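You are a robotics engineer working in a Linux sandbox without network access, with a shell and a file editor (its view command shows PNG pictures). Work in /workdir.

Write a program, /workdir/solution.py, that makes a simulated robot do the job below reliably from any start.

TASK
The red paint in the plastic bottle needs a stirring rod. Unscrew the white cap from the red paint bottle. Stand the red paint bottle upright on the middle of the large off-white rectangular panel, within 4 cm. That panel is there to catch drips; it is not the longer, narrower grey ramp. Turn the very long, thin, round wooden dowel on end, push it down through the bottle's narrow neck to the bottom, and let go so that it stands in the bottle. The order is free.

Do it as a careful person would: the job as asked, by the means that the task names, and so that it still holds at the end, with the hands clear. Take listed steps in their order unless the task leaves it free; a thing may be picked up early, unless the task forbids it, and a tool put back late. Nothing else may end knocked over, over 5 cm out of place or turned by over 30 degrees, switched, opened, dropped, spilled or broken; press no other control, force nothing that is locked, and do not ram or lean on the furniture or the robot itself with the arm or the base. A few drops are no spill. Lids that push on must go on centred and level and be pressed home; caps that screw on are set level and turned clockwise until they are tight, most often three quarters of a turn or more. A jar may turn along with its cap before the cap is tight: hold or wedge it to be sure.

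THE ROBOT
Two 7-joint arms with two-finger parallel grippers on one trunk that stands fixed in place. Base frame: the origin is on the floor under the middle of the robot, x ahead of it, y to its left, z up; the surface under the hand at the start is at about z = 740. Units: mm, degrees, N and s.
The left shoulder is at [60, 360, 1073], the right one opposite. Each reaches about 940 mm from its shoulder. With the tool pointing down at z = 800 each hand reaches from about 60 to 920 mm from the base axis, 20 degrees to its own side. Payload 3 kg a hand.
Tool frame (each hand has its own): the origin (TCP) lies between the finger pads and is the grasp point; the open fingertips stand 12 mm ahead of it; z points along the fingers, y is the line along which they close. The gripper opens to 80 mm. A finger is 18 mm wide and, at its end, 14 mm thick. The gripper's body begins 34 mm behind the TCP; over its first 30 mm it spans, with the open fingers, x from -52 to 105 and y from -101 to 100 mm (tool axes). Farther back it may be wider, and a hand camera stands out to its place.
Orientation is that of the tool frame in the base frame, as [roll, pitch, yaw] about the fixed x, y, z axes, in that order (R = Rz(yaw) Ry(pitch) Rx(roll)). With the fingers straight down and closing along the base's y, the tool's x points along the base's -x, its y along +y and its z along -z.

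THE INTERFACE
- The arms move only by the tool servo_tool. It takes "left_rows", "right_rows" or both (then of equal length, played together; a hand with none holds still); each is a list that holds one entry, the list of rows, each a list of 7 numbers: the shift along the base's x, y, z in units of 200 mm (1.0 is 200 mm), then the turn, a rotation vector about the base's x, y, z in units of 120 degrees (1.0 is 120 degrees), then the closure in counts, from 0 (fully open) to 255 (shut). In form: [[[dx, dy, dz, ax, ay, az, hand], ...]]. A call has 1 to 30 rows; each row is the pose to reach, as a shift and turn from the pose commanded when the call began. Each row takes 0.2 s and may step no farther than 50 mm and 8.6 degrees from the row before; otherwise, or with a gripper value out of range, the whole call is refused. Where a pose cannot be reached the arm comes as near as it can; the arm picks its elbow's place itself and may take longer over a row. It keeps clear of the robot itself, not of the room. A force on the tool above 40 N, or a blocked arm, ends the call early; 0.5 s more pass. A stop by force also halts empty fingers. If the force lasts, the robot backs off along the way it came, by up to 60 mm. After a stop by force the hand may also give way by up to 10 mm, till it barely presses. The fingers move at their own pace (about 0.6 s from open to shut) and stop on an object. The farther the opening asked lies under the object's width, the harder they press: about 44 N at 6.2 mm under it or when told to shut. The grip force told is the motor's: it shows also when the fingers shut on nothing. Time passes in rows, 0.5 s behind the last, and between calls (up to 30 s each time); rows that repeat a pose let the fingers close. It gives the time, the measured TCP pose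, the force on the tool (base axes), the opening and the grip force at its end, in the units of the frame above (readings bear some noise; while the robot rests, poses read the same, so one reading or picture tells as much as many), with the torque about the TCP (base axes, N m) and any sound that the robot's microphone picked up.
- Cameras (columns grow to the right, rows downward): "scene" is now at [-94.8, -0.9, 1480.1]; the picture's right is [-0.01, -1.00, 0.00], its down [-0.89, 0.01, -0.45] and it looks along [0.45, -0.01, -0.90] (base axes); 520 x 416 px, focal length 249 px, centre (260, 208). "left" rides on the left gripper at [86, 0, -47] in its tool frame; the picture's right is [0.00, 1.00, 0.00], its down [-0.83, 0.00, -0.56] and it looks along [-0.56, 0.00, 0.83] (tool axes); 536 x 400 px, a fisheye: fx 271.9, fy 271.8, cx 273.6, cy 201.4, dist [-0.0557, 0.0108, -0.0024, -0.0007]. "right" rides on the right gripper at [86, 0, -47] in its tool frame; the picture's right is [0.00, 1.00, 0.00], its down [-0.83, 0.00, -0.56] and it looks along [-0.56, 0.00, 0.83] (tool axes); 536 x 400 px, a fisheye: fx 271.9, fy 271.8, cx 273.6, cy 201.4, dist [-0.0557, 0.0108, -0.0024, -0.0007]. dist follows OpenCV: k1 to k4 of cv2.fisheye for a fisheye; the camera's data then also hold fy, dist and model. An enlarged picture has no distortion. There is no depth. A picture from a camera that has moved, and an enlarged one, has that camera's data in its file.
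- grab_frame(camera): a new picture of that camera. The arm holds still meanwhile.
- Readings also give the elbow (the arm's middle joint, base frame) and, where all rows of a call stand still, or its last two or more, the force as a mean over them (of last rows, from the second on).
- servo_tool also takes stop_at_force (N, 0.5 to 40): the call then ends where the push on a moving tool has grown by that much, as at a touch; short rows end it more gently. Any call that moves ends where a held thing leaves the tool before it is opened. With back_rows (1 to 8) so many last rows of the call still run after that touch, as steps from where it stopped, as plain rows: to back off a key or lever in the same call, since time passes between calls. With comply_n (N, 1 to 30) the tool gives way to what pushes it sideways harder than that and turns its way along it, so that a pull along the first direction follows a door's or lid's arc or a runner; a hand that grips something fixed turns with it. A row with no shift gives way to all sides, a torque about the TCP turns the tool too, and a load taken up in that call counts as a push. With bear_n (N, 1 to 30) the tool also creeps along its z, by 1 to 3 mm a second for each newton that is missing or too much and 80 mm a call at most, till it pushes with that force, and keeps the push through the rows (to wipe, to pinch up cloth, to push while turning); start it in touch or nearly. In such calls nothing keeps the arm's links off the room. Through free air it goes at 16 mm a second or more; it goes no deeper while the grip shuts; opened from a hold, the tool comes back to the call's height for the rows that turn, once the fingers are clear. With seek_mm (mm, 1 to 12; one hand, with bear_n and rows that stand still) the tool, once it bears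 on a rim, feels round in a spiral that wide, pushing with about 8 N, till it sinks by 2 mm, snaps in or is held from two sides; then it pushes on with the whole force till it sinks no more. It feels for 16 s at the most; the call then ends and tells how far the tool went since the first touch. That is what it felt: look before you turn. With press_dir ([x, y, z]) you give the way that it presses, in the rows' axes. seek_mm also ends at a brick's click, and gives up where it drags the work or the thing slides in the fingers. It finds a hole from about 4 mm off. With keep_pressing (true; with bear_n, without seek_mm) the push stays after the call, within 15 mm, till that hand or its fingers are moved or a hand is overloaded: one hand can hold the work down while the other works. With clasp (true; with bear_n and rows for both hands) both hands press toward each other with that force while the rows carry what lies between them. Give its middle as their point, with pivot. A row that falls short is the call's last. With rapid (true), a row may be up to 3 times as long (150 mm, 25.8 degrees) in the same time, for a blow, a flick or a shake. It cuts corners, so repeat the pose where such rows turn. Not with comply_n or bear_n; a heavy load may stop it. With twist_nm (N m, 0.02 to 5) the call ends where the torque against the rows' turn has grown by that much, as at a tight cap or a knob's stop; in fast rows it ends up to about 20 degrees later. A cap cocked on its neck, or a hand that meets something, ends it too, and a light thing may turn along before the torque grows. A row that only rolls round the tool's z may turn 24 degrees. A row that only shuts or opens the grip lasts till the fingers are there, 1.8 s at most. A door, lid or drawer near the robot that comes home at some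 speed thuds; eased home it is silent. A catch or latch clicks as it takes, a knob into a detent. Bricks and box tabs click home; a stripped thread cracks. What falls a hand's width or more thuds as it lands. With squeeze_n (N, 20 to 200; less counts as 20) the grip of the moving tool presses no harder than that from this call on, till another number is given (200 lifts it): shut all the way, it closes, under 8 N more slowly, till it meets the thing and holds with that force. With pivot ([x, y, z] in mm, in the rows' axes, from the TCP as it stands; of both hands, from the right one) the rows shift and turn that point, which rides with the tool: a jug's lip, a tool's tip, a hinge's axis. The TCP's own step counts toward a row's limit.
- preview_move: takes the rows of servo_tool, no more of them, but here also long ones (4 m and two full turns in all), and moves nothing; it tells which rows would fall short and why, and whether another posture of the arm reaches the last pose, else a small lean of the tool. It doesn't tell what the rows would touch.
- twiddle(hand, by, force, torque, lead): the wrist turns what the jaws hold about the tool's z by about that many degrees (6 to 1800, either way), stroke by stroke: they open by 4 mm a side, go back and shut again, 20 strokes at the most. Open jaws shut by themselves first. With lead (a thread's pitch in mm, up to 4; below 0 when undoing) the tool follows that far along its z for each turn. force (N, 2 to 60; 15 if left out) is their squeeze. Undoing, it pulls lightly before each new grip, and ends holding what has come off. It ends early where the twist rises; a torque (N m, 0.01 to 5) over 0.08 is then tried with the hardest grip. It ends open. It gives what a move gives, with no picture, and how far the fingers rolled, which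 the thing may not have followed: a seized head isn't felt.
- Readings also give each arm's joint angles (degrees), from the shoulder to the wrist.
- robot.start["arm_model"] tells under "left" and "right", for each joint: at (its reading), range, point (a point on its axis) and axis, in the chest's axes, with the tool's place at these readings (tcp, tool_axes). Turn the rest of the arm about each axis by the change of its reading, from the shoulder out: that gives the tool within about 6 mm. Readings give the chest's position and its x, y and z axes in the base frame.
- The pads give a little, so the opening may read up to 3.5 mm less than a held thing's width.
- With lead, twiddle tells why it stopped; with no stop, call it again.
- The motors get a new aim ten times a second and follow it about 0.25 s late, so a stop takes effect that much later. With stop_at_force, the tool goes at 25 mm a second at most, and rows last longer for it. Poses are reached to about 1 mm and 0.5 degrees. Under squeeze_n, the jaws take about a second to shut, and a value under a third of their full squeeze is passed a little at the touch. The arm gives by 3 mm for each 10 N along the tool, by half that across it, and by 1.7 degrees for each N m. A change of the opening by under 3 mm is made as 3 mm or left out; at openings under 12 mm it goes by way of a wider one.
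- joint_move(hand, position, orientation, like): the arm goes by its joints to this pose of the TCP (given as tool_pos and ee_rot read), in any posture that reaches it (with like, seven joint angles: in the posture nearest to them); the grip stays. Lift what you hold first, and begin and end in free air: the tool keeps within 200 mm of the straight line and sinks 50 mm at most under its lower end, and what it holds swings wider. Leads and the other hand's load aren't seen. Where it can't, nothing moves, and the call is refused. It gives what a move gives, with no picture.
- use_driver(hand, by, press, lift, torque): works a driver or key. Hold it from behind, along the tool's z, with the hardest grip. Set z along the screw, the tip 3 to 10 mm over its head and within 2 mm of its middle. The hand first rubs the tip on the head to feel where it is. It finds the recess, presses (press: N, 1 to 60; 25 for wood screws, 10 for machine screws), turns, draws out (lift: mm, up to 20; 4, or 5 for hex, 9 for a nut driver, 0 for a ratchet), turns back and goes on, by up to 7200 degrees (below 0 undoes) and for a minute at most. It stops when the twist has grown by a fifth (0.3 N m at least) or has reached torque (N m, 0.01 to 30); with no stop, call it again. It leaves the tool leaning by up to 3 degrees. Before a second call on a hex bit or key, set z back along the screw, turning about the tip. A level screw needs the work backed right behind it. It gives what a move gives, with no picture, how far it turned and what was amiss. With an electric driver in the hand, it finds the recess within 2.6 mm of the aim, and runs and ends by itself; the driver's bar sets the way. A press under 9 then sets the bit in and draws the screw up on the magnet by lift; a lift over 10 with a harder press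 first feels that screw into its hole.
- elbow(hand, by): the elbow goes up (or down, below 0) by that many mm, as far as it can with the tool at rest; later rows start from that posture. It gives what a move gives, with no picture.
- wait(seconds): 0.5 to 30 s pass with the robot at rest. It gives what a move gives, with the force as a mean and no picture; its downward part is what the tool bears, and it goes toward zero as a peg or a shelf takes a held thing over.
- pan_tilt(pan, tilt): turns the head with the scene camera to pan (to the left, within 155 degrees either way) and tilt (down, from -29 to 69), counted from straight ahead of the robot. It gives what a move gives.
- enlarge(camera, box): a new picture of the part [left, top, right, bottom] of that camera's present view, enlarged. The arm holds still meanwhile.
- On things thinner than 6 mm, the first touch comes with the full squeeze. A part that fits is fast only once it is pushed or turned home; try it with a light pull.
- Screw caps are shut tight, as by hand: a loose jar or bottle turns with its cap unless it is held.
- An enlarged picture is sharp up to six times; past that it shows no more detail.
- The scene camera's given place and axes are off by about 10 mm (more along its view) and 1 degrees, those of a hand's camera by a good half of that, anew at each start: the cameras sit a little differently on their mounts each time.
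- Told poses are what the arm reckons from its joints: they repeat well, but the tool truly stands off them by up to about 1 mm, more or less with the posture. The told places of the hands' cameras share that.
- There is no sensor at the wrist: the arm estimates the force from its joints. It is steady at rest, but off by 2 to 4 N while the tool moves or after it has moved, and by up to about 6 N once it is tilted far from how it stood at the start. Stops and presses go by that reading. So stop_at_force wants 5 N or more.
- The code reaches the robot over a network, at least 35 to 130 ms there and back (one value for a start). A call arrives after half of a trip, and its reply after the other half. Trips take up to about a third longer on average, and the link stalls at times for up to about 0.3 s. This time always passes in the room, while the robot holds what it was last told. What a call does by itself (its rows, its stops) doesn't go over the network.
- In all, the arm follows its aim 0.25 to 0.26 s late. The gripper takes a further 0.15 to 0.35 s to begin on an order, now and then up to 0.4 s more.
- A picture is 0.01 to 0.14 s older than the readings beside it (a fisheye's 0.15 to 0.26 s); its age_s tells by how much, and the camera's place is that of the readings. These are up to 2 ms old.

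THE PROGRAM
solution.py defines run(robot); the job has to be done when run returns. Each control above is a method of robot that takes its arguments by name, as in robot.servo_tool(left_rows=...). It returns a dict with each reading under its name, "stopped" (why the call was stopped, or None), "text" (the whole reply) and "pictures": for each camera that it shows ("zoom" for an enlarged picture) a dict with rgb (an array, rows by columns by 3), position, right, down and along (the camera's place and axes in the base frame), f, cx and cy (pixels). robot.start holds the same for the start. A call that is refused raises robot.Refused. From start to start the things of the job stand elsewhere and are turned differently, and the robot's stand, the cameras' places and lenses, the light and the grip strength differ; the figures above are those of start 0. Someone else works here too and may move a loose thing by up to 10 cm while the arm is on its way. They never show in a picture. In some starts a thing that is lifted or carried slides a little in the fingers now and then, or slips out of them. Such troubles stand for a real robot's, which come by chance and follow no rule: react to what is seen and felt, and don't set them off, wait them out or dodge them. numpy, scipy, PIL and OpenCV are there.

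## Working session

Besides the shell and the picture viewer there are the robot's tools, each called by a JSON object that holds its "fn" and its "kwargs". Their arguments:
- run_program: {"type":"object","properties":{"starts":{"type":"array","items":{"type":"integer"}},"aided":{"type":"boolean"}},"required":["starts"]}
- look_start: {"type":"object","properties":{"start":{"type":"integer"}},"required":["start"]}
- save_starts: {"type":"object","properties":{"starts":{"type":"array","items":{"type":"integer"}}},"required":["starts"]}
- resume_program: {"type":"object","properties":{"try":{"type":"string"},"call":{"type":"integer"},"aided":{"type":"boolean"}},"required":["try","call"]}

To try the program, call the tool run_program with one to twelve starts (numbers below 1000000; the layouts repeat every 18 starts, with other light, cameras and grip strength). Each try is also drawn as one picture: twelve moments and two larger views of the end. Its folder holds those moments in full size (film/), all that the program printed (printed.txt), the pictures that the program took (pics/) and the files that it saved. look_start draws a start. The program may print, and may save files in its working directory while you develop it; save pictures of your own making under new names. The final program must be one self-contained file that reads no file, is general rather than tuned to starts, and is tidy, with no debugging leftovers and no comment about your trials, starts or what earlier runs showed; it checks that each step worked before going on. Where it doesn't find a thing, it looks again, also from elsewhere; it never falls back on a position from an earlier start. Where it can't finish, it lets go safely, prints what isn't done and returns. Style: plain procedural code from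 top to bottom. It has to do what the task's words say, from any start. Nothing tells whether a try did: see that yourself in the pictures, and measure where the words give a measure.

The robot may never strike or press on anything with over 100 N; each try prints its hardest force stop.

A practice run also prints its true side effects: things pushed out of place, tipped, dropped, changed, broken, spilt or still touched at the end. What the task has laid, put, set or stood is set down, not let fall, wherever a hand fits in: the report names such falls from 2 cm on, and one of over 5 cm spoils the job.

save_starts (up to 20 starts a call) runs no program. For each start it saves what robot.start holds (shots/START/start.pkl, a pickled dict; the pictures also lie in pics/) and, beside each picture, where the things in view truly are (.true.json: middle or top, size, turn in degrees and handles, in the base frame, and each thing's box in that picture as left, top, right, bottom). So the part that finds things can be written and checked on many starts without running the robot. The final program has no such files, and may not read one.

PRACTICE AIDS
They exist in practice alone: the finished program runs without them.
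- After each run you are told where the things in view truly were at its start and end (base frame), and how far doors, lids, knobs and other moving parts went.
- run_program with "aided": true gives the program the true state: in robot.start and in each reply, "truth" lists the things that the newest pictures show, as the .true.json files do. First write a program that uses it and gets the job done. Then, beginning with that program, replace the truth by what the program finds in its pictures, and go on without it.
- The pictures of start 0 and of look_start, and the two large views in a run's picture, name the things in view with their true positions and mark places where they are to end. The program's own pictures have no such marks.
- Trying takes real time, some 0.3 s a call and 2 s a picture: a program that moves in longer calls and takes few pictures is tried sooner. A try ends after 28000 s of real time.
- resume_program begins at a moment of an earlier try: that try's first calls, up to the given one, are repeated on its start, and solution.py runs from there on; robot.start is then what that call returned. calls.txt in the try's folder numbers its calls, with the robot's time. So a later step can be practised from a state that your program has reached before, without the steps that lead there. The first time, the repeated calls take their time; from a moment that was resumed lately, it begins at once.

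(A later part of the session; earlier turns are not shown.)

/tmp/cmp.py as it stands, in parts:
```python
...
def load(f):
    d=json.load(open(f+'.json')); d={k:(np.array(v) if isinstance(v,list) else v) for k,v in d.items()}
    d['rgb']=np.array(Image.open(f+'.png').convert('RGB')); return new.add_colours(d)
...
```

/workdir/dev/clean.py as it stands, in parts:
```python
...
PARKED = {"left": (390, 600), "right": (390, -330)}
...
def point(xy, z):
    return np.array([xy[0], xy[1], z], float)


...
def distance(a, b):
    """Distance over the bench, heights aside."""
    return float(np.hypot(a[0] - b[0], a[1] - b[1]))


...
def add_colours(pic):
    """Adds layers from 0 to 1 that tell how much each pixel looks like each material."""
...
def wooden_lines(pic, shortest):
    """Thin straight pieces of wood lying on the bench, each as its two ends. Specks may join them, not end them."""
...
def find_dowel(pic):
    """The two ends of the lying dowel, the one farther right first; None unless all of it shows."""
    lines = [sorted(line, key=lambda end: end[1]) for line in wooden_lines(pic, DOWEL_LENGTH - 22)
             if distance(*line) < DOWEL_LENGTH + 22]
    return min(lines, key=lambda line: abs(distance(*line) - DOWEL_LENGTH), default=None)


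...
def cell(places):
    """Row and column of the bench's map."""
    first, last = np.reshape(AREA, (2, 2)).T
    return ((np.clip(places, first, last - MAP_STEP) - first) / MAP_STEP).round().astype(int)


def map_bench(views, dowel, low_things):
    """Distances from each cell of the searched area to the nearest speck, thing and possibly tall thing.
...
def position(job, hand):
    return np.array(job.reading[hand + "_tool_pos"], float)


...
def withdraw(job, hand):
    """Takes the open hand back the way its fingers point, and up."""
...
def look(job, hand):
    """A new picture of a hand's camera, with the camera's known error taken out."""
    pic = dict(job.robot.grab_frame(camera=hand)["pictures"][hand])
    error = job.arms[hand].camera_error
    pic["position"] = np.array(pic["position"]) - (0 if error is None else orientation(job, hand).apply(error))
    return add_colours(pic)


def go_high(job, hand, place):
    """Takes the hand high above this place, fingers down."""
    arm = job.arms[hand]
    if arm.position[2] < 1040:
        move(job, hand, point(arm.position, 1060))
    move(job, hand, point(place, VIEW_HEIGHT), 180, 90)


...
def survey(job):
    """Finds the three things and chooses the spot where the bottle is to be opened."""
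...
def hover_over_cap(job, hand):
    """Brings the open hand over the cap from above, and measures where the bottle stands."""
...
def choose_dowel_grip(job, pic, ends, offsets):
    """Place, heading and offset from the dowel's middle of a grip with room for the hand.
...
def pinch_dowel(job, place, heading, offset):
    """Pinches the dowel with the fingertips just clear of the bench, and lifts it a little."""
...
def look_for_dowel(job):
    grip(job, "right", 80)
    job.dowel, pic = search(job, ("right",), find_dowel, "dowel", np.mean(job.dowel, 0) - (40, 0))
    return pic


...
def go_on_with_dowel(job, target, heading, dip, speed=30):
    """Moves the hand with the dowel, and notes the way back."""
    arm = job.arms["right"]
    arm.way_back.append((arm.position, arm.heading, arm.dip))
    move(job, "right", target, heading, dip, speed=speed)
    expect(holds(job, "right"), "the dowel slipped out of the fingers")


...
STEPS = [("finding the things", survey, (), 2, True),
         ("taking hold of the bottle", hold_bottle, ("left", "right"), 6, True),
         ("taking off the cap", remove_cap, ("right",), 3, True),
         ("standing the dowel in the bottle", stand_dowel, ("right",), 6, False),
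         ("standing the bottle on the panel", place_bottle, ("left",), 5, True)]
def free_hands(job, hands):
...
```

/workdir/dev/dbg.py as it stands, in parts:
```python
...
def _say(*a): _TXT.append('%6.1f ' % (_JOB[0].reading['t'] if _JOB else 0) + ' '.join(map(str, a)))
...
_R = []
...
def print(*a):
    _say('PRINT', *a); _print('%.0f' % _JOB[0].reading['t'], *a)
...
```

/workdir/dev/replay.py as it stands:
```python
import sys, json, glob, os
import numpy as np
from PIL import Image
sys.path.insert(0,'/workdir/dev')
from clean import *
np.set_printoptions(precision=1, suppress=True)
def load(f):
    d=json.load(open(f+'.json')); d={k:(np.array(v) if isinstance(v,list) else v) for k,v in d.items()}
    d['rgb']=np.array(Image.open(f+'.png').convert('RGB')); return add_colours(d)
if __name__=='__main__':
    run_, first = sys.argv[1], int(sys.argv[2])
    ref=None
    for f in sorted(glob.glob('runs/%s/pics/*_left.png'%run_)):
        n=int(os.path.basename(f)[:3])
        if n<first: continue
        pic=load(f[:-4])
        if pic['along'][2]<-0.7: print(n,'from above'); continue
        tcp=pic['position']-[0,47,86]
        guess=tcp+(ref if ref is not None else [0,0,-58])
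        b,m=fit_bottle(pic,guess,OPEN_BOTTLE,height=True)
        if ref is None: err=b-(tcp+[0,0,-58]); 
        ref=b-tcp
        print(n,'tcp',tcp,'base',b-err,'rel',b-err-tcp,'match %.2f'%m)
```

```bash
cd /workdir; cp dev/clean.py dev/final_v3.py; grep "measure_tip (" runs/0[12]*/trace.txt | sed 's/[][]/ /g' | awk '{n=NF; for(i=1;i<=NF;i++) if($i=="->") k=i; if ($(k+2)>17 || $(k+2)<3) print $1,$(k+1),$(k+2),$(k+3)}'
cat > dev/exp_pinch.py <<'E'

# ======== development only: repeated picks at two depths ========
_LOW = [1.0]
_td = touch_down
def touch_down(job, hand, expected, lowest=-14.0):
    return _td(job, hand, expected, _LOW[0] if lowest > 0 else lowest)
def _exp(job):
    survey(job); go_high(job, 'left', PARKED['left'])
    hover_over_cap(job, 'right'); withdraw(job, 'right')
    first = _time.time_ns() // 1000 % 2
    for i in range(12):
        _LOW[0] = (1.0, -14.0)[(i + first) % 2]
        stage = 'pick'
        try:
            pic = look_for_dowel(job)
            place, heading, offset = choose_dowel_grip(job, pic, job.dowel, np.arange(20.0, 105.0, 5.0))
            pinch_dowel(job, place, heading, offset)
            stage = 'turn'
            x = np.mean(job.dowel, 0)
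            go_on_with_dowel(job, point(x + (30, 40), 980), 90, 75)
            go_on_with_dowel(job, point(x + (30, 40), 1083), 90, 0)
            look(job, 'right')
            d = [t for t in _R[0].truth if t['name'] == 'wooden dowel']
            _say('EXP', i, _LOW[0], 'ok', d and (d[0].get('tilt'), np.round(d[0]['centre'] - position(job, 'right'))), offset)
        except Setback as e:
            _say('EXP', i, _LOW[0], 'FAIL', stage, e)
        free_hands(job, ('right',))
STEPS[:] = [('exp', _exp, ('right',), 1, True)]
E
cat dev/clean.py dev/dbg.py dev/exp_pinch.py > solution.py
```

```text
runs/014_start17/trace.txt: -1.2 20.9 -194.4
runs/014_start8/trace.txt: -1.2 19.7 -194.5
runs/016_start1/trace.txt: -0.4 -35. -186.8
runs/017_start105/trace.txt: -0.5 26.8 -195.3
runs/017_start106/trace.txt: 1.2 21. -191.9
runs/017_start107/trace.txt: 1.2 17.7 -191.9
runs/022_start209/trace.txt: 1.9 17.1 -191.2
runs/022_start210/trace.txt: -1.7 17.8 -198.2
runs/023_start121/trace.txt: -0.6 38.7 -239.2
runs/024_start133/trace.txt: 0.1 19.7 -191.2
runs/024_start134/trace.txt: -2.4 17.9 -192.5
runs/026_start140/trace.txt: 1.8 27.4 -193.1
```

{"fn": "run_program", "kwargs": {"starts": [311,404,405,127,402,407], "aided": true}}

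```text
start 311: the program ran to its end; ended at 678 s after 357 calls; force stops 0; side effects: dowel was not pressed home; picture: runs/031_start311/film.png
truly, at the start (base frame, mm): red paint bottle middle [412.0, 50.0, 806.0], turned 3.0 degrees; spare floor panel middle [476.0, 311.0, 744.0], turned 21.0 degrees; wooden dowel middle [450.0, -222.0, 742.0], turned -30.0 degrees; lid middle [412.0, 50.0, 862.0], turned 3.0 degrees; spare wheel middle [670.0, -245.0, 751.0], turned -90.0 degrees; model timber middle [735.0, -138.0, 747.0], turned -85.0 degrees; model timber middle [750.0, -160.0, 747.0], turned -86.0 degrees; model skip middle [680.0, 5.0, 763.0], turned 0.0 degrees; green battery middle [680.0, -350.0, 750.0], turned -86.0 degrees; model timber middle [760.0, -75.0, 747.0], turned -104.0 degrees; model pallet middle [775.0, -255.0, 745.0], turned -99.0 degrees; paint brush middle [764.0, 291.0, 745.0], turned 5.0 degrees; far cab door middle [549.0, -545.0, 899.0], turned to 0.0 degrees (shut 0.0, open 80.0)
truly, at the end (base frame, mm): red paint bottle middle [412.0, 50.0, 806.0], turned 3.0 degrees; spare floor panel middle [476.0, 311.0, 744.0], turned 21.0 degrees; wooden dowel middle [560.0, -255.0, 742.0], turned 12.0 degrees; spare wheel middle [670.0, -245.0, 751.0], turned -90.0 degrees; green battery middle [680.0, -350.0, 750.0], turned -86.0 degrees; stray screw middle [632.0, -57.0, 742.0], turned -106.0 degrees; model timber middle [735.0, -138.0, 747.0], turned -85.0 degrees; model timber middle [750.0, -160.0, 747.0], turned -86.0 degrees; model pallet middle [775.0, -255.0, 745.0], turned -99.0 degrees; lid middle [412.0, 50.0, 862.0], turned 3.0 degrees; far cab door middle [549.0, -545.0, 899.0], turned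 to 0.0 degrees (shut 0.0, open 80.0); model skip middle [680.0, 5.0, 763.0], turned 0.0 degrees; model timber middle [760.0, -75.0, 747.0], turned -104.0 degrees; model pallet middle [795.0, -375.0, 745.0], turned -69.0 degrees; near cab door middle [375.0, -545.0, 899.0], turned to 0.0 degrees (shut 0.0, open 80.0); truck front wheels middle [462.0, -565.0, 783.0], turned to -0.0 degrees (shut 0.0, open 360.0)
truly, parts that move: far cab door turns from 0 (shut) to 80 (open) degrees: 0 at the start, 0 to 0 on the way, 0 at the end; near cab door turns from 0 (shut) to 80 (open) degrees: 0 at the start, 0 to 0 on the way, 0 at the end; truck front wheels turns from 0 (shut) to 360 (open) degrees: -0 at the start, -0 to -0 on the way, -0 at the end
678 The open bottle stands on the panel with the dowel in it.

start 404: the program ran to its end; ended at 292 s after 200 calls; force stops 0; side effects: dowel was not pressed home; picture: runs/031_start404/film.png
truly, at the start (base frame, mm): red paint bottle middle [564.0, -103.0, 806.0], turned 85.0 degrees; spare floor panel middle [414.0, 382.0, 744.0], turned -178.0 degrees; wooden dowel middle [450.0, -272.0, 742.0], turned -30.0 degrees; lid middle [564.0, -103.0, 862.0], turned 85.0 degrees; model skip middle [680.0, -45.0, 763.0], turned 0.0 degrees; yellow duster middle [773.0, 106.0, 740.0], its own corners [[673.0, 210.0, 741.0], [667.0, 12.0, 741.0], [866.0, 6.0, 742.0], [872.0, 203.0, 741.0]], 100% lying open
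truly, at the end (base frame, mm): red paint bottle middle [564.0, -103.0, 806.0], turned 85.0 degrees; spare floor panel middle [414.0, 382.0, 744.0], turned -178.0 degrees; wooden dowel middle [639.0, -224.0, 742.0], turned 178.0 degrees; near cab door middle [375.0, -595.0, 899.0], turned to 0.0 degrees (shut 0.0, open 80.0); far cab door middle [549.0, -595.0, 899.0], turned to 0.0 degrees (shut 0.0, open 80.0); lid middle [564.0, -103.0, 862.0], turned 85.0 degrees
truly, parts that move: near cab door turns from 0 (shut) to 80 (open) degrees: 0 at the start, 0 to 0 on the way, 0 at the end; far cab door turns from 0 (shut) to 80 (open) degrees: 0 at the start, 0 to 0 on the way, 0 at the end; truck front wheels turns from 0 (shut) to 360 (open) degrees: -0 at the start, -0 to -0 on the way, -0 at the end
292 The open bottle stands on the panel with the dowel in it.

start 405: the program ran to its end; ended at 322 s after 231 calls; force stops 0; side effects: dowel was not pressed home; picture: runs/031_start405/film.png
truly, at the start (base frame, mm): red paint bottle middle [415.0, 277.0, 806.0], turned -8.0 degrees; spare floor panel middle [456.0, 525.0, 744.0], turned 139.0 degrees; wooden dowel middle [450.0, -222.0, 742.0], turned -30.0 degrees; lid middle [415.0, 277.0, 862.0], turned -8.0 degrees
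truly, at the end (base frame, mm): red paint bottle middle [415.0, 277.0, 806.0], turned -8.0 degrees; spare floor panel middle [456.0, 525.0, 744.0], turned 139.0 degrees; wooden dowel middle [632.0, -228.0, 764.0], turned 149.0 degrees; spare wheel middle [670.0, -245.0, 751.0], turned -90.0 degrees; green battery middle [680.0, -350.0, 750.0], turned -86.0 degrees; model timber middle [735.0, -138.0, 747.0], turned -85.0 degrees; model timber middle [750.0, -160.0, 747.0], turned -86.0 degrees; model pallet middle [775.0, -255.0, 745.0], turned -99.0 degrees; model timber middle [760.0, -75.0, 747.0], turned -104.0 degrees; model skip middle [680.0, 5.0, 763.0], turned 0.0 degrees; model pallet middle [795.0, -375.0, 745.0], turned -69.0 degrees; yellow wire end middle [652.0, -501.0, 741.0], turned -85.0 degrees; model pallet middle [875.0, -290.0, 745.0], turned -117.0 degrees; blue model drum middle [895.0, -150.0, 771.0], turned -90.0 degrees; cup of nuts middle [805.0, 15.0, 770.0], turned -90.0 degrees; near cab door middle [375.0, -545.0, 899.0], turned to 0.0 degrees (shut 0.0, open 80.0)
truly, parts that move: near cab door turns from 0 (shut) to 80 (open) degrees: 0 at the start, 0 to 0 on the way, 0 at the end; far cab door turns from 0 (shut) to 80 (open) degrees: 0 at the start, 0 to 0 on the way, 0 at the end; truck front wheels turns from 0 (shut) to 360 (open) degrees: -0 at the start, -0 to -0 on the way, -0 at the end
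322 The open bottle stands on the panel with the dowel in it.

start 127: the program ran to its end; ended at 754 s after 397 calls; force stops 0; side effects: none; picture: runs/031_start127/film.png
truly, at the start (base frame, mm): red paint bottle middle [334.0, -14.0, 806.0], turned 152.0 degrees; spare floor panel middle [465.0, 433.0, 744.0], turned -65.0 degrees; wooden dowel middle [400.0, -222.0, 742.0], turned -30.0 degrees; paint brush middle [714.0, 291.0, 745.0], turned 5.0 degrees; paint stirrer middle [741.0, 334.0, 744.0], turned -10.0 degrees; model timber middle [700.0, -160.0, 747.0], turned -86.0 degrees; model timber middle [685.0, -138.0, 747.0], turned -85.0 degrees; spare wheel middle [620.0, -245.0, 751.0], turned -90.0 degrees; blue model drum middle [845.0, -150.0, 771.0], turned -90.0 degrees; model timber middle [710.0, -75.0, 747.0], turned -104.0 degrees; model pallet middle [725.0, -255.0, 745.0], turned -99.0 degrees; yellow duster middle [723.0, 156.0, 740.0], its own corners [[623.0, 260.0, 741.0], [617.0, 62.0, 741.0], [816.0, 56.0, 742.0], [822.0, 253.0, 741.0]], 100% lying open; mixing cup middle [820.0, 430.0, 770.0], turned -90.0 degrees
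truly, at the end (base frame, mm): red paint bottle middle [334.0, -14.0, 806.0], turned 152.0 degrees; spare floor panel middle [465.0, 433.0, 744.0], turned -65.0 degrees; wooden dowel middle [448.0, -102.0, 742.0], turned -180.0 degrees; lid middle [334.0, -14.0, 862.0], turned 152.0 degrees; stray screw middle [591.0, -181.0, 742.0], turned 20.0 degrees; stray screw middle [582.0, -57.0, 742.0], turned -106.0 degrees; spare wheel middle [620.0, -245.0, 751.0], turned -90.0 degrees; model skip middle [630.0, 5.0, 763.0], turned 0.0 degrees; model timber middle [685.0, -138.0, 747.0], turned -85.0 degrees; model timber middle [700.0, -160.0, 747.0], turned -86.0 degrees; green battery middle [630.0, -350.0, 750.0], turned -86.0 degrees; model timber middle [710.0, -75.0, 747.0], turned -104.0 degrees; model pallet middle [725.0, -255.0, 745.0], turned -99.0 degrees; cup of nuts middle [755.0, 15.0, 770.0], turned -90.0 degrees; far cab door middle [499.0, -545.0, 899.0], turned to 0.0 degrees (shut 0.0, open 80.0); model pallet middle [745.0, -375.0, 745.0], turned -69.0 degrees
truly, parts that move: near cab door turns from 0 (shut) to 80 (open) degrees: 0 at the start, 0 to 0 on the way, 0 at the end; far cab door turns from 0 (shut) to 80 (open) degrees: 0 at the start, 0 to 0 on the way, 0 at the end; truck front wheels turns from 0 (shut) to 360 (open) degrees: -0 at the start, -0 to -0 on the way, -0 at the end
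754 The open bottle stands on the panel with the dowel in it.

start 402: the program ran to its end; ended at 779 s after 404 calls; force stops 0; side effects: none; picture: runs/031_start402/film.png
truly, at the start (base frame, mm): red paint bottle middle [568.0, 34.0, 806.0], turned -50.0 degrees; spare floor panel middle [455.0, 440.0, 744.0], turned 146.0 degrees; wooden dowel middle [450.0, -272.0, 742.0], turned -30.0 degrees; lid middle [568.0, 34.0, 862.0], turned -50.0 degrees; model skip middle [680.0, -45.0, 763.0], turned 0.0 degrees; spare wheel middle [670.0, -295.0, 751.0], turned -90.0 degrees; model timber middle [735.0, -188.0, 747.0], turned -85.0 degrees; model timber middle [750.0, -210.0, 747.0], turned -86.0 degrees; model timber middle [760.0, -125.0, 747.0], turned -104.0 degrees; model pallet middle [775.0, -305.0, 745.0], turned -99.0 degrees; cup of nuts middle [805.0, -35.0, 770.0], turned -90.0 degrees; green battery middle [680.0, -400.0, 750.0], turned -86.0 degrees; blue model drum middle [895.0, -200.0, 771.0], turned -90.0 degrees
truly, at the end (base frame, mm): red paint bottle middle [568.0, 34.0, 806.0], turned -50.0 degrees; spare floor panel middle [455.0, 440.0, 744.0], turned 146.0 degrees; wooden dowel middle [464.0, -274.0, 742.0], turned -31.0 degrees; spare wheel middle [670.0, -295.0, 751.0], turned -90.0 degrees; green battery middle [680.0, -400.0, 750.0], turned -86.0 degrees; model truck middle [462.0, -807.0, 885.0], turned -90.0 degrees; yellow wire end middle [652.0, -551.0, 741.0], turned -85.0 degrees; model timber middle [735.0, -188.0, 747.0], turned -85.0 degrees; model timber middle [750.0, -210.0, 747.0], turned -86.0 degrees; stray screw middle [713.0, -503.0, 742.0], turned -149.0 degrees; model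 pallet middle [775.0, -305.0, 745.0], turned -99.0 degrees; lid middle [568.0, 34.0, 862.0], turned -50.0 degrees; stray screw middle [738.0, -478.0, 742.0], turned 55.0 degrees; model skip middle [680.0, -45.0, 763.0], turned 0.0 degrees; model pallet middle [795.0, -425.0, 745.0], turned -69.0 degrees; model timber middle [760.0, -125.0, 747.0], turned -104.0 degrees
truly, parts that move: near cab door turns from 0 (shut) to 80 (open) degrees: 0 at the start, 0 to 0 on the way, 0 at the end; far cab door turns from 0 (shut) to 80 (open) degrees: 0 at the start, 0 to 0 on the way, 0 at the end; truck front wheels turns from 0 (shut) to 360 (open) degrees: -0 at the start, -0 to -0 on the way, -0 at the end
779 The open bottle stands on the panel with the dowel in it.

start 407: the program ran to its end; ended at 629 s after 339 calls; force stops 3, the hardest at 40 N; side effects: none; picture: runs/031_start407/film.png
truly, at the start (base frame, mm): red paint bottle middle [578.0, 136.0, 806.0], turned 126.0 degrees; spare floor panel middle [509.0, 434.0, 744.0], turned 58.0 degrees; wooden dowel middle [500.0, -222.0, 742.0], turned -30.0 degrees; lid middle [578.0, 136.0, 862.0], turned 126.0 degrees; model skip middle [730.0, 5.0, 763.0], turned 0.0 degrees; model timber middle [785.0, -138.0, 747.0], turned -85.0 degrees; spare wheel middle [720.0, -245.0, 751.0], turned -90.0 degrees; model timber middle [810.0, -75.0, 747.0], turned -104.0 degrees; model timber middle [800.0, -160.0, 747.0], turned -86.0 degrees
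truly, at the end (base frame, mm): red paint bottle middle [578.0, 136.0, 806.0], turned 126.0 degrees; spare floor panel middle [509.0, 434.0, 744.0], turned 58.0 degrees; wooden dowel middle [756.0, -311.0, 748.0], turned -93.0 degrees; green battery middle [730.0, -350.0, 750.0], turned -86.0 degrees; spare wheel middle [720.0, -245.0, 751.0], turned -90.0 degrees; stray screw middle [691.0, -181.0, 742.0], turned 20.0 degrees; model pallet middle [825.0, -255.0, 745.0], turned -99.0 degrees; far cab door middle [599.0, -547.0, 899.0], turned to 0.0 degrees (shut 0.0, open 80.0); model pallet middle [845.0, -375.0, 745.0], turned -69.0 degrees; model timber middle [800.0, -160.0, 747.0], turned -86.0 degrees; yellow wire end middle [702.0, -501.0, 741.0], turned -85.0 degrees; model timber middle [785.0, -138.0, 747.0], turned -85.0 degrees; stray screw middle [682.0, -57.0, 742.0], turned -106.0 degrees; model pallet middle [925.0, -290.0, 745.0], turned -117.0 degrees; model timber middle [810.0, -75.0, 747.0], turned -104.0 degrees; truck front wheels middle [512.0, -568.0, 783.0], turned to -3.5 degrees (shut 0.0, open 360.0)
truly, parts that move: near cab door turns from 0 (shut) to 80 (open) degrees: 0 at the start, 0 to 0 on the way, 0 at the end; far cab door turns from 0 (shut) to 80 (open) degrees: 0 at the start, 0 to 0 on the way, 0 at the end; truck front wheels turns from 0 (shut) to 360 (open) degrees: -0 at the start, -3.5 to -0 on the way, -3.5 at the end
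629 The open bottle stands on the panel with the dowel in it.
```

```bash
cd /workdir; cp dev/final_v3.py solution.py; for f in runs/031_*/trace.txt; do echo $f; grep EXP $f | sed 's/array//; s/ \+/ /g; s/^ *[0-9.]* EXP//' | tr '\n' '|'; echo; done
```

```text
runs/031_start127/trace.txt
 0 -14.0 ok (2, ([ -0., 12., -49.])) 50.0| 1 1.0 ok (2, ([ -0., 13., -50.])) 50.0| 2 -14.0 ok (0, ([ -0., 10., -49.])) 50.0| 3 1.0 ok (1, ([ -0., 12., -50.])) 50.0| 4 -14.0 ok (0, ([ 0., 10., -50.])) 50.0| 5 1.0 ok (4, ([ 0., 14., -50.])) 50.0| 6 -14.0 ok (2, ([ -0., 12., -50.])) 50.0| 7 1.0 ok (0, ([ 0., 10., -50.])) 50.0| 8 -14.0 ok (6, ([ 0., 16., -50.])) 50.0| 9 1.0 ok (1, ([ 0., 12., -51.])) 50.0| 10 -14.0 ok (0, ([ -1., 9., -50.])) 50.0| 11 1.0 ok (180, ([ 0., 10., -50.])) 50.0|
runs/031_start311/trace.txt
 0 -14.0 ok (2, ([ 0., 12., -52.])) 50.0| 1 1.0 ok (1, ([ -0., 11., -53.])) 50.0| 2 -14.0 FAIL turn the right hand lost what it held| 3 1.0 FAIL turn the right hand lost what it held| 4 -14.0 ok (176, ([ 1., 15., -50.])) 50.0| 5 1.0 ok (179, ([ -0., 11., -51.])) 50.0| 6 -14.0 ok (180, ([ 0., 10., -53.])) 50.0| 7 1.0 FAIL turn the right hand lost what it held| 8 -14.0 ok (180, ([ -0., 10., -52.])) 50.0| 9 1.0 ok (179, ([ 1., 12., -52.])) 50.0| 10 -14.0 ok (178, ([ -0., 12., -52.])) 50.0| 11 1.0 ok (177, ([ 0., 14., -54.])) 50.0|
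runs/031_start402/trace.txt
 0 1.0 ok (0, ([ 0., 10., -51.])) 50.0| 1 -14.0 ok (0, ([ -0., 9., -50.])) 50.0| 2 1.0 ok (0, ([ 1., 11., -51.])) 50.0| 3 -14.0 ok (0, ([ -0., 9., -51.])) 50.0| 4 1.0 ok (0, ([ 0., 10., -51.])) 50.0| 5 -14.0 ok (0, ([ 0., 11., -51.])) 50.0| 6 1.0 ok (0, ([ 1., 10., -50.])) 50.0| 7 -14.0 ok (0, ([ 1., 9., -50.])) 50.0| 8 1.0 ok (0, ([ -0., 10., -50.])) 50.0| 9 -14.0 ok (0, ([ 0., 10., -51.])) 50.0| 10 1.0 ok (0, ([ 0., 10., -51.])) 50.0| 11 -14.0 ok (0, ([ -0., 9., -52.])) 50.0|
runs/031_start404/trace.txt
 0 -14.0 ok (2, ([ -0., 14., -50.])) 50.0| 1 1.0 ok (4, ([ -0., 14., -52.])) 50.0| 2 -14.0 FAIL turn the right hand lost what it held| 3 1.0 FAIL pick the dowel is not to be seen| 4 -14.0 FAIL pick the dowel is not to be seen| 5 1.0 FAIL pick the dowel is not to be seen| 6 -14.0 FAIL pick the dowel is not to be seen| 7 1.0 FAIL pick the dowel is not to be seen| 8 -14.0 FAIL pick the dowel is not to be seen| 9 1.0 FAIL pick the dowel is not to be seen| 10 -14.0 FAIL pick the dowel is not to be seen| 11 1.0 FAIL pick the dowel is not to be seen|
runs/031_start405/trace.txt
 0 1.0 FAIL pick the dowel is not where it was| 1 -14.0 FAIL turn the right hand lost what it held| 2 1.0 FAIL pick the hand missed the dowel| 3 -14.0 FAIL pick the hand missed the dowel| 4 1.0 FAIL pick the hand missed the dowel| 5 -14.0 FAIL pick the hand missed the dowel| 6 1.0 FAIL pick the hand missed the dowel| 7 -14.0 FAIL pick the hand missed the dowel| 8 1.0 FAIL pick the hand missed the dowel| 9 -14.0 FAIL pick the hand missed the dowel| 10 1.0 FAIL pick the dowel is not to be seen| 11 -14.0 FAIL pick the hand missed the dowel|
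runs/031_start407/trace.txt
 0 1.0 ok (0, ([ -0., 11., -50.])) 50.0| 1 -14.0 FAIL pick the dowel is not where it was| 2 1.0 FAIL pick the right hand met something| 3 -14.0 ok (4, ([ -0., 15., -51.])) 50.0| 4 1.0 ok (4, ([ 0., 14., -52.])) 50.0| 5 -14.0 ok (180, ([ 0., 10., -30.])) 30.0| 6 1.0 ok (179, ([ -0., 11., -31.])) 30.0| 7 -14.0 FAIL turn the right hand lost what it held| 8 1.0 ok (2, ([ -1., 14., -100.])) 100.0| 9 -14.0 ok (2, ([ 0., 5., -91.])) 90.0| 10 1.0 ok (1, ([ 0., 10., -86.])) 85.0| 11 -14.0 ok (2, ([ 0., 5., -91.])) 90.0|
```

```bash
cd /workdir; for s in 311 404 405 407; do echo == $s; awk '/left the tool/{print p; print substr($0,1,125); want=1} /PIC/{if(want){match($0,/dowel\[[^]]*\] t[0-9]*/); if(RSTART){print "   landed",substr($0,RSTART,RLENGTH); want=0}}} / r \[/{p=substr($0,1,75)}' runs/031_start$s/trace.txt; done; grep -B4 -A3 -m3 "passed its limit" runs/031_start407/trace.txt | cut -c1-190 | head -30
```

```text
== 311
 175.9   r [448.4, -226.1, 954.6] F[0.4, -0.5, 1.0] gap 3.8 G32.9 q -18 -12
 179.0   r [472.1, -190.6, 977.0] F[0.7, 0.2, -1.6] gap 0.0 G25.4 q -21 -12 39 145 30 47 77 stopped in row 13 (right hand): t
   landed dowel[487.0, -239.0, 742.0] t90
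 207.3   r [474.0, -189.6, 930.4] F[0.3, 1.1, -0.7] gap 3.8 G33.4 q 17 -3 5
 208.8   r [513.5, -204.1, 980.1] F[-0.7, 1.5, -0.5] gap 0.0 G25.7 q 15 -5 0 140 21 42 90 stopped in row 5 (right hand): the 
   landed dowel[511.0, -249.0, 742.0] t90
 405.7   r [511.0, -301.1, 930.0] F[0.0, 1.5, 2.2] gap 3.8 G33.4 q 28 -2 -2
 407.2   r [510.4, -300.8, 837.8] F[0.0, 1.5, 0.8] gap 0.0 G24.2 q 32 12 -23 145 11 23 -90 stopped in row 5 (right hand): the
   landed dowel[512.0, -251.0, 742.0] t90
 440.0   r [510.4, -301.9, 929.8] F[0.5, 0.5, 0.4] gap 3.8 G33.3 q 32 -2 -2
 441.8   r [514.5, -291.4, 936.6] F[0.2, -0.3, 0.4] gap 0.0 G25.6 q 32 -2 -23 143 -4 39 -55 stopped in row 7 (right hand): th
   landed dowel[526.0, -249.0, 742.0] t90
 626.3   r [531.1, -255.7, 954.6] F[0.7, 3.9, 0.2] gap 3.8 G33.8 q 35 1 -23
 630.0   r [509.6, -296.7, 930.0] F[0.4, 1.9, 1.4] gap 0.0 G22.9 q 32 -3 -24 145 -2 37 -60 stopped in row 17 (right hand): th
   landed dowel[530.0, -248.0, 742.0] t90
 673.9   r [556.3, -213.0, 980.0] F[0.5, 1.9, 1.7] gap 3.8 G33.2 q 34 0 -21
 675.6   r [549.7, -224.6, 973.6] F[0.5, 3.4, 1.6] gap 0.0 G24.7 q 33 1 -21 131 17 49 69 stopped in row 6 (right hand): the h
== 404
 177.1   r [476.2, -233.7, 979.8] F[0.3, 0.3, 0.5] gap 3.8 G30.9 q -43 -21 
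 180.7   r [475.8, -233.9, 1083.0] F[-0.5, -1.1, -0.6] gap 0.0 G23.3 q -38 -4 25 144 81 99 38 stopped in row 16 (right hand):
   landed dowel[639.0, -224.0, 742.0] t90
== 405
  73.7   r [486.9, -246.2, 979.9] F[-1.9, 0.3, -1.3] gap 3.9 G33.3 q 13 -11
  77.3   r [486.7, -245.9, 1082.8] F[2.4, -1.3, -7.3] gap 0.0 G22.8 q 16 -2 -30 141 78 97 39 stopped in row 16 (right hand): 
   landed dowel[632.0, -228.0, 764.0] t90
== 407
 217.9   r [534.9, -283.9, 1082.7] F[0.4, 0.5, 0.7] gap 3.5 G40.1 q -9 6 -8
 221.5   r [535.3, -283.3, 980.2] F[0.2, 0.0, 1.2] gap 0.0 G31.3 q 0 -4 5 138 22 46 79 stopped in row 16 (right hand): the he
   landed dowel[534.0, -324.0, 742.0] t90
 401.2   r [562.0, -284.6, 979.1] F[-0.6, -1.3, -1.0] gap 3.5 G40.0 q 20 0 
 405.0   r [561.7, -285.5, 1082.9] F[-0.1, -0.3, 0.9] gap 0.0 G30.3 q 11 11 -29 125 80 106 41 stopped in row 16 (right hand):
   landed dowel[753.0, -304.0, 749.0] t92
 104.8 find_dowel  -> ([ 431.6 -446.9], [ 574.5 -201.1]) < search
 104.8 choose_dowel_grip  -> ([ 477.1 -368.6], 239.84, 50.00) < _exp
 106.7   r [458.0, -223.0, 1165.3] F[-0.4, -1.6, 1.5] gap 30.0 G0.1 q -3 -26 18 130 8 75 10  
 109.8   r [477.3, -368.9, 1020.1] F[0.0, 0.3, 0.4] gap 30.0 G0.1 q 0 -18 -1 146 0 52 -61  
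 111.4   r [477.1, -367.8, 901.5] F[-0.5, -1.1, 0.6] gap 30.0 G0.0 q 0 -3 -1 152 0 32 -61 stopped in row 5 (right hand): the force on the tool passed its limit at 40 N (the readings are from
 111.4 pinch_dowel RAISED the right hand met something
 111.4 EXP 2 1.0 FAIL pick the right hand met something
 112.6   r [477.3, -367.8, 902.0] F[0.1, -1.4, 0.3] gap 35.1 G0.0 q 0 -3 -1 152 0 32 -61  
--
 137.4   r [481.6, -366.2, 752.4] F[0.3, -0.6, 0.9] gap 30.0 G0.0 q 0 23 0 149 2 7 -62 stopped in row 5 (right hand): the force on the tool changed by as much as was asked; the commanded pos
 137.4 touch_down (, right, 752.00, -14.00) -> 0.40 < touch_down
 137.4 PIC 18 see_dowel<w bottle[578.0, 136.0, 806.0] t0 panel[509.0, 434.0, 744.0] t0 dowel[507.0, -322.0, 742.0] t90
 137.4 see_dowel (, [ 481.6 -366.3], 239.63, 7) -> ([ 481.6 -366.2], 239.63, 87.38) < pinch_dowel
 138.7   r [481.8, -366.5, 753.4] F[0.3, 0.4, 2.3] gap 12.1 G4.4 q 0 23 0 149 2 7 -62 stopped in row 1 (right hand): the force on the tool passed its limit at 40 N (the readings are from aft
 139.8   r [479.6, -365.5, 754.0] F[0.4, -0.1, -0.6] gap 23.4 G2.0 q 1 23 -1 149 1 7 -61 stopped in row 1 (right hand): the force on the tool passed its limit at 40 N (the readings are from 
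 141.2   r [479.6, -365.6, 752.8] F[-1.0, -1.6, 1.8] gap 3.5 G40.1 q 1 23 -1 149 1 7 -61  
 142.9   r [482.5, -366.0, 778.4] F[2.6, -0.4, -0.1] gap 3.5 G39.8 q 0 18 0 150 2 11 -62  
 145.2   r [481.8, -366.2, 928.4] F[0.6, -0.8, 1.4] gap 3.5 G39.7 q 0 -7 -1 151 0 36 -60  
```

```bash
cd /workdir; python3 - <<'E'
import pickle,sys,re
sys.path.insert(0,'dev')
from clean import *
from PIL import Image
def pics(s): return pickle.load(open(f'runs/031_start{s}/log.pkl','rb'))
tiles=[]
L=pics(404); k=[i for i,l in enumerate(L) if l['tag'].startswith('search')]; tiles.append(L[k[3]]['pic']['rgb'])
p=add_colours(dict(L[k[3]]['pic'])); print('404',{(tuple(a.round()),tuple(b.round()),round(distance(a,b))) for a,b in wooden_lines(p,100) if max(a[0],b[0])<700})
L=pics(405); k=[i for i,l in enumerate(L) if l['tag'].startswith('search')]; tiles.append(L[k[2]]['pic']['rgb'])
L=pics(407); k=[i for i,l in enumerate(L) if l['tag'].startswith('search')]; p=add_colours(dict(L[k[2]]['pic'])); tiles.append(p['rgb'])
d=find_dowel(p); m=map_bench([(p,0)],d,[]); print(d, [ (y,int(m['tall'][tuple(cell(np.array([435.,y])))])) for y in range(-400,-520,-15)])
Image.fromarray(np.hstack(tiles)).save('/tmp/s31.png')
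E
grep -A12 "EXP 1 " runs/031_start405/trace.txt | grep -v " r \[" | cut -c1-200;  grep "see_dowel (\|choose_dowel\|touch_down\|missed" runs/031_start405/trace.txt | sed -n 8,22p | cut -c1-160
```

```text
404 {((np.float64(681.0), np.float64(-231.0)), (np.float64(494.0), np.float64(-221.0)), 188)}
[array([ 431.64605097, -446.87543216]), array([ 574.48629787, -201.07315592])] [(-400, 94), (-415, 78), (-430, 64), (-445, 50), (-460, 34), (-475, 19), (-490, 6), (-505, 0)]
  77.3 EXP 1 -14.0 FAIL turn the right hand lost what it held
  87.2 PIC 13 search<look_for_dowel bottle[415.0, 277.0, 806.0] t0 panel[456.0, 525.0, 744.0] t0 dowel[632.0, -228.0, 764.0] t90 lid[415.0, 277.0, 862.0] t0
  87.2 find_dowel  -> None < search
  89.0 PIC 14 search<look_for_dowel bottle[415.0, 277.0, 806.0] t0 panel[456.0, 525.0, 744.0] t0 dowel[632.0, -228.0, 764.0] t90 lid[415.0, 277.0, 862.0] t0
  89.0 find_dowel  -> None < search
  90.8 PIC 15 search<look_for_dowel bottle[415.0, 277.0, 806.0] t0 panel[456.0, 525.0, 744.0] t0 dowel[632.0, -228.0, 764.0] t90 lid[415.0, 277.0, 862.0] t0
  90.8 find_dowel  -> ([ 762.5 -239.8], [ 497.  -239.4]) < search
  90.8 choose_dowel_grip  -> ([ 587.5 -239.5], 179.92, 50.00) < _exp
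  96.8 see_dowel (, [ 587.5 -239.5], 179.92, 25) -> ([ 587.5 -226.7], 180.08, 96.48) < pinch_dowel
  99.3 see_dowel (, [ 581.5 -226.7], 180.08, 8) -> ([ 581.5 -230.3], 180.25, 90.51) < pinch_dowel
 103.7 touch_down (, right, 752.00, 1.00) -> 1.50 < touch_down
 103.7 see_dowel (, [ 581.5 -230.3], 180.25, 7) -> ([ 581.5 -228.2], 180.04, 89.02) < pinch_dowel
 105.1 pinch_dowel RAISED the hand missed the dowel
 105.1 EXP 2 1.0 FAIL pick the hand missed the dowel
 114.5 choose_dowel_grip  -> ([ 581.5 -230. ], 180.10, 50.00) < _exp
 119.7 see_dowel (, [ 581.5 -230. ], 180.10, 25) -> ([ 581.5 -228.2], 180.03, 89.00) < pinch_dowel
 122.2 see_dowel (, [ 583.  -228.2], 180.03, 8) -> ([ 583. -229.], 180.05, 92.00) < pinch_dowel
 129.8 touch_down (, right, 752.00, -14.00) -> 0.60 < touch_down
 129.8 see_dowel (, [ 583. -229.], 180.05, 7) -> ([ 583.  -229.1], 179.98, 92.00) < pinch_dowel
 131.2 pinch_dowel RAISED the hand missed the dowel
 131.2 EXP 3 -14.0 FAIL pick the hand missed the dowel
 140.5 choose_dowel_grip  -> ([ 581.5 -230.3], 180.15, 50.00) < _exp
```

View /tmp/s31.png

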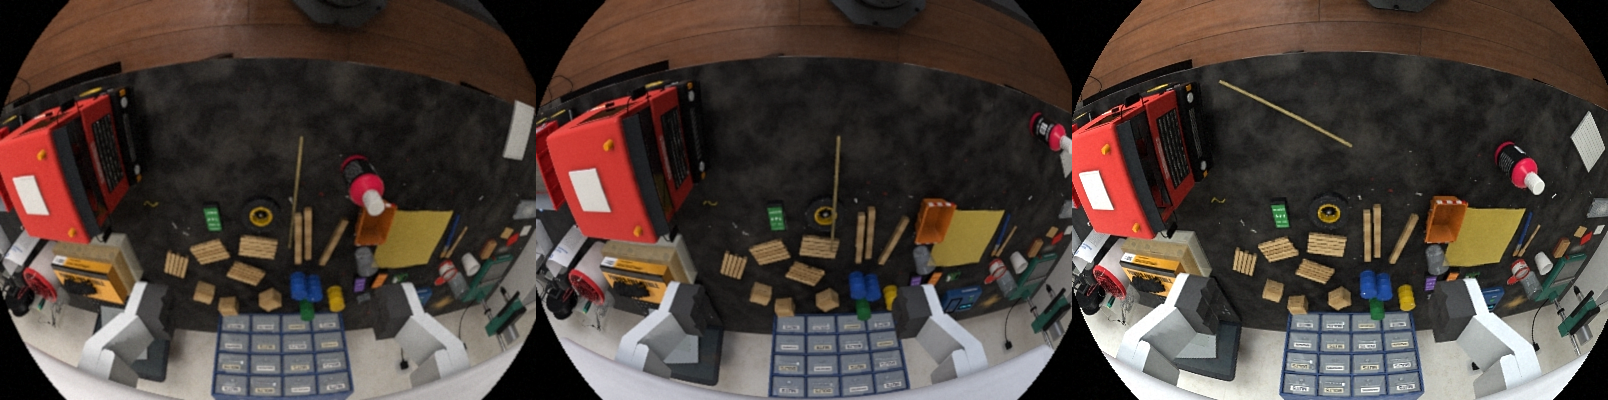

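```bash
cd /workdir; cat > /tmp/fp.py <<'E'
import sys,glob,json,os
sys.path.insert(0,'/workdir/dev')
from replay import *
from multiprocessing import Pool
def one(f):
    d=json.load(open(f+'.json'))
    if d['along'][2]>-0.7 or d['position'][2]<1150: return []
    pic=load(f); full=find_dowel(pic); out=set()
    for a,b in wooden_lines(pic,150):
        if full is not None and min(distance(e,g) for e in (a,b) for g in full)<25: continue
        out.add((f[14:],full is not None,tuple(int(v) for v in np.r_[a,b]),round(distance(a,b))))
    return list(out)
if __name__=='__main__':
    fs=[f[:-4] for r in ('021','025','026','027','030','024','023','020','019') for f in sorted(glob.glob(f'/workdir/runs/{r}_*/pics/*_right.png'))]
    with Pool(os.cpu_count()) as p: R=sum(p.map(one,fs,8),[])
    print(len(R)); 
    R=[r for r in R if r[1] or '000_' not in r[0]]
    print(np.histogram([r[3] for r in R],[150,160,170,180,200,250,400]))
    for r in sorted(R,key=lambda r:-r[3])[:28]: print(r)
E
python3 /tmp/fp.py
```

```text
630
(array([ 66, 412,  85,  11,   3,   0]), array([150, 160, 170, 180, 200, 250, 400]))
('023_start121/pics/000_right', True, (393, -639, 341, -402), 242)
('023_start121/pics/000_right', True, (393, -639, 340, -403), 242)
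('023_start121/pics/000_right', True, (392, -639, 341, -402), 242)
('021_start208/pics/004_right', True, (671, -149, 856, -145), 186)
('024_start133/pics/004_right', True, (705, -106, 889, -105), 184)
('021_start208/pics/004_right', True, (669, -148, 852, -140), 183)
('021_start208/pics/113_right', True, (673, -147, 857, -149), 183)
('030_start403/pics/000_right', True, (891, -111, 710, -90), 183)
('021_start203/pics/005_right', True, (843, -160, 663, -146), 181)
('027_start310/pics/005_right', True, (833, -215, 653, -196), 181)
('024_start133/pics/099_right', True, (708, -105, 889, -104), 181)
('021_start207/pics/107_right', True, (657, -155, 837, -158), 180)
('026_start148/pics/005_right', True, (664, -200, 845, -201), 180)
('024_start132/pics/004_right', True, (651, -208, 831, -210), 180)
('026_start136/pics/102_right', True, (659, -145, 837, -145), 179)
('027_start303/pics/107_right', True, (691, -200, 869, -209), 178)
('030_start401/pics/005_right', True, (662, -159, 840, -159), 178)
('030_start408/pics/004_right', True, (705, -204, 883, -203), 178)
('027_start303/pics/005_right', True, (693, -208, 870, -209), 177)
('027_start303/pics/000_right', True, (694, -199, 870, -205), 176)
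('030_start411/pics/000_right', True, (883, -205, 708, -189), 176)
('021_start208/pics/004_right', True, (682, -165, 857, -149), 175)
('021_start208/pics/004_right', True, (682, -165, 857, -150), 175)
('027_start309/pics/004_right', True, (674, -101, 849, -97), 175)
('024_start133/pics/099_right', True, (710, -108, 885, -96), 175)
('021_start205/pics/000_right', True, (699, -102, 873, -107), 174)
('021_start209/pics/004_right', True, (715, -173, 888, -160), 174)
('021_start209/pics/004_right', True, (715, -173, 888, -161), 174)
```

```bash
cd /workdir; ls; ls dev | head -80; cat dev/build.sh; wc -l dev/p*.py; diff solution.py dev/final_v3.py && echo same
```

```text
dev
pics
runs
shots
solution.py
start0
build.sh
clean.py
dbg.py
e1.py
e2.py
exp_deep.py
exp_pinch.py
exp_touch.py
faults.py
faults_lean.py
final_v1.py
final_v2.py
final_v3.py
kin.py
lib0.py
mont.py
moved.py
p0_head.py
p1_vision.py
p2_motion.py
p3_job.py
replay.py
sheet.py
show.py
slides.py
st1.py
sum.py
t1.py
t2.py
t3.py
t4.py
t5.py
t6.py
t7.py
t8.py
t8b.py
t9.py
v1
#!/bin/bash
cd /workdir/dev; cat p0_head.py p1_vision.py p2_motion.py p3_job.py > clean.py
if [ "$1" = clean ]; then cp clean.py ../solution.py; elif [ "$1" = faults ]; then cat clean.py dbg.py faults.py > ../solution.py; else cat clean.py dbg.py > ../solution.py; fi
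python3 -m pyflakes clean.py 2>/dev/null; python3 -c "import ast;ast.parse(open('/workdir/solution.py').read())"; wc -l clean.py
   67 dev/p0_head.py
  301 dev/p1_vision.py
  201 dev/p2_motion.py
  465 dev/p3_job.py
 1034 total
same
```

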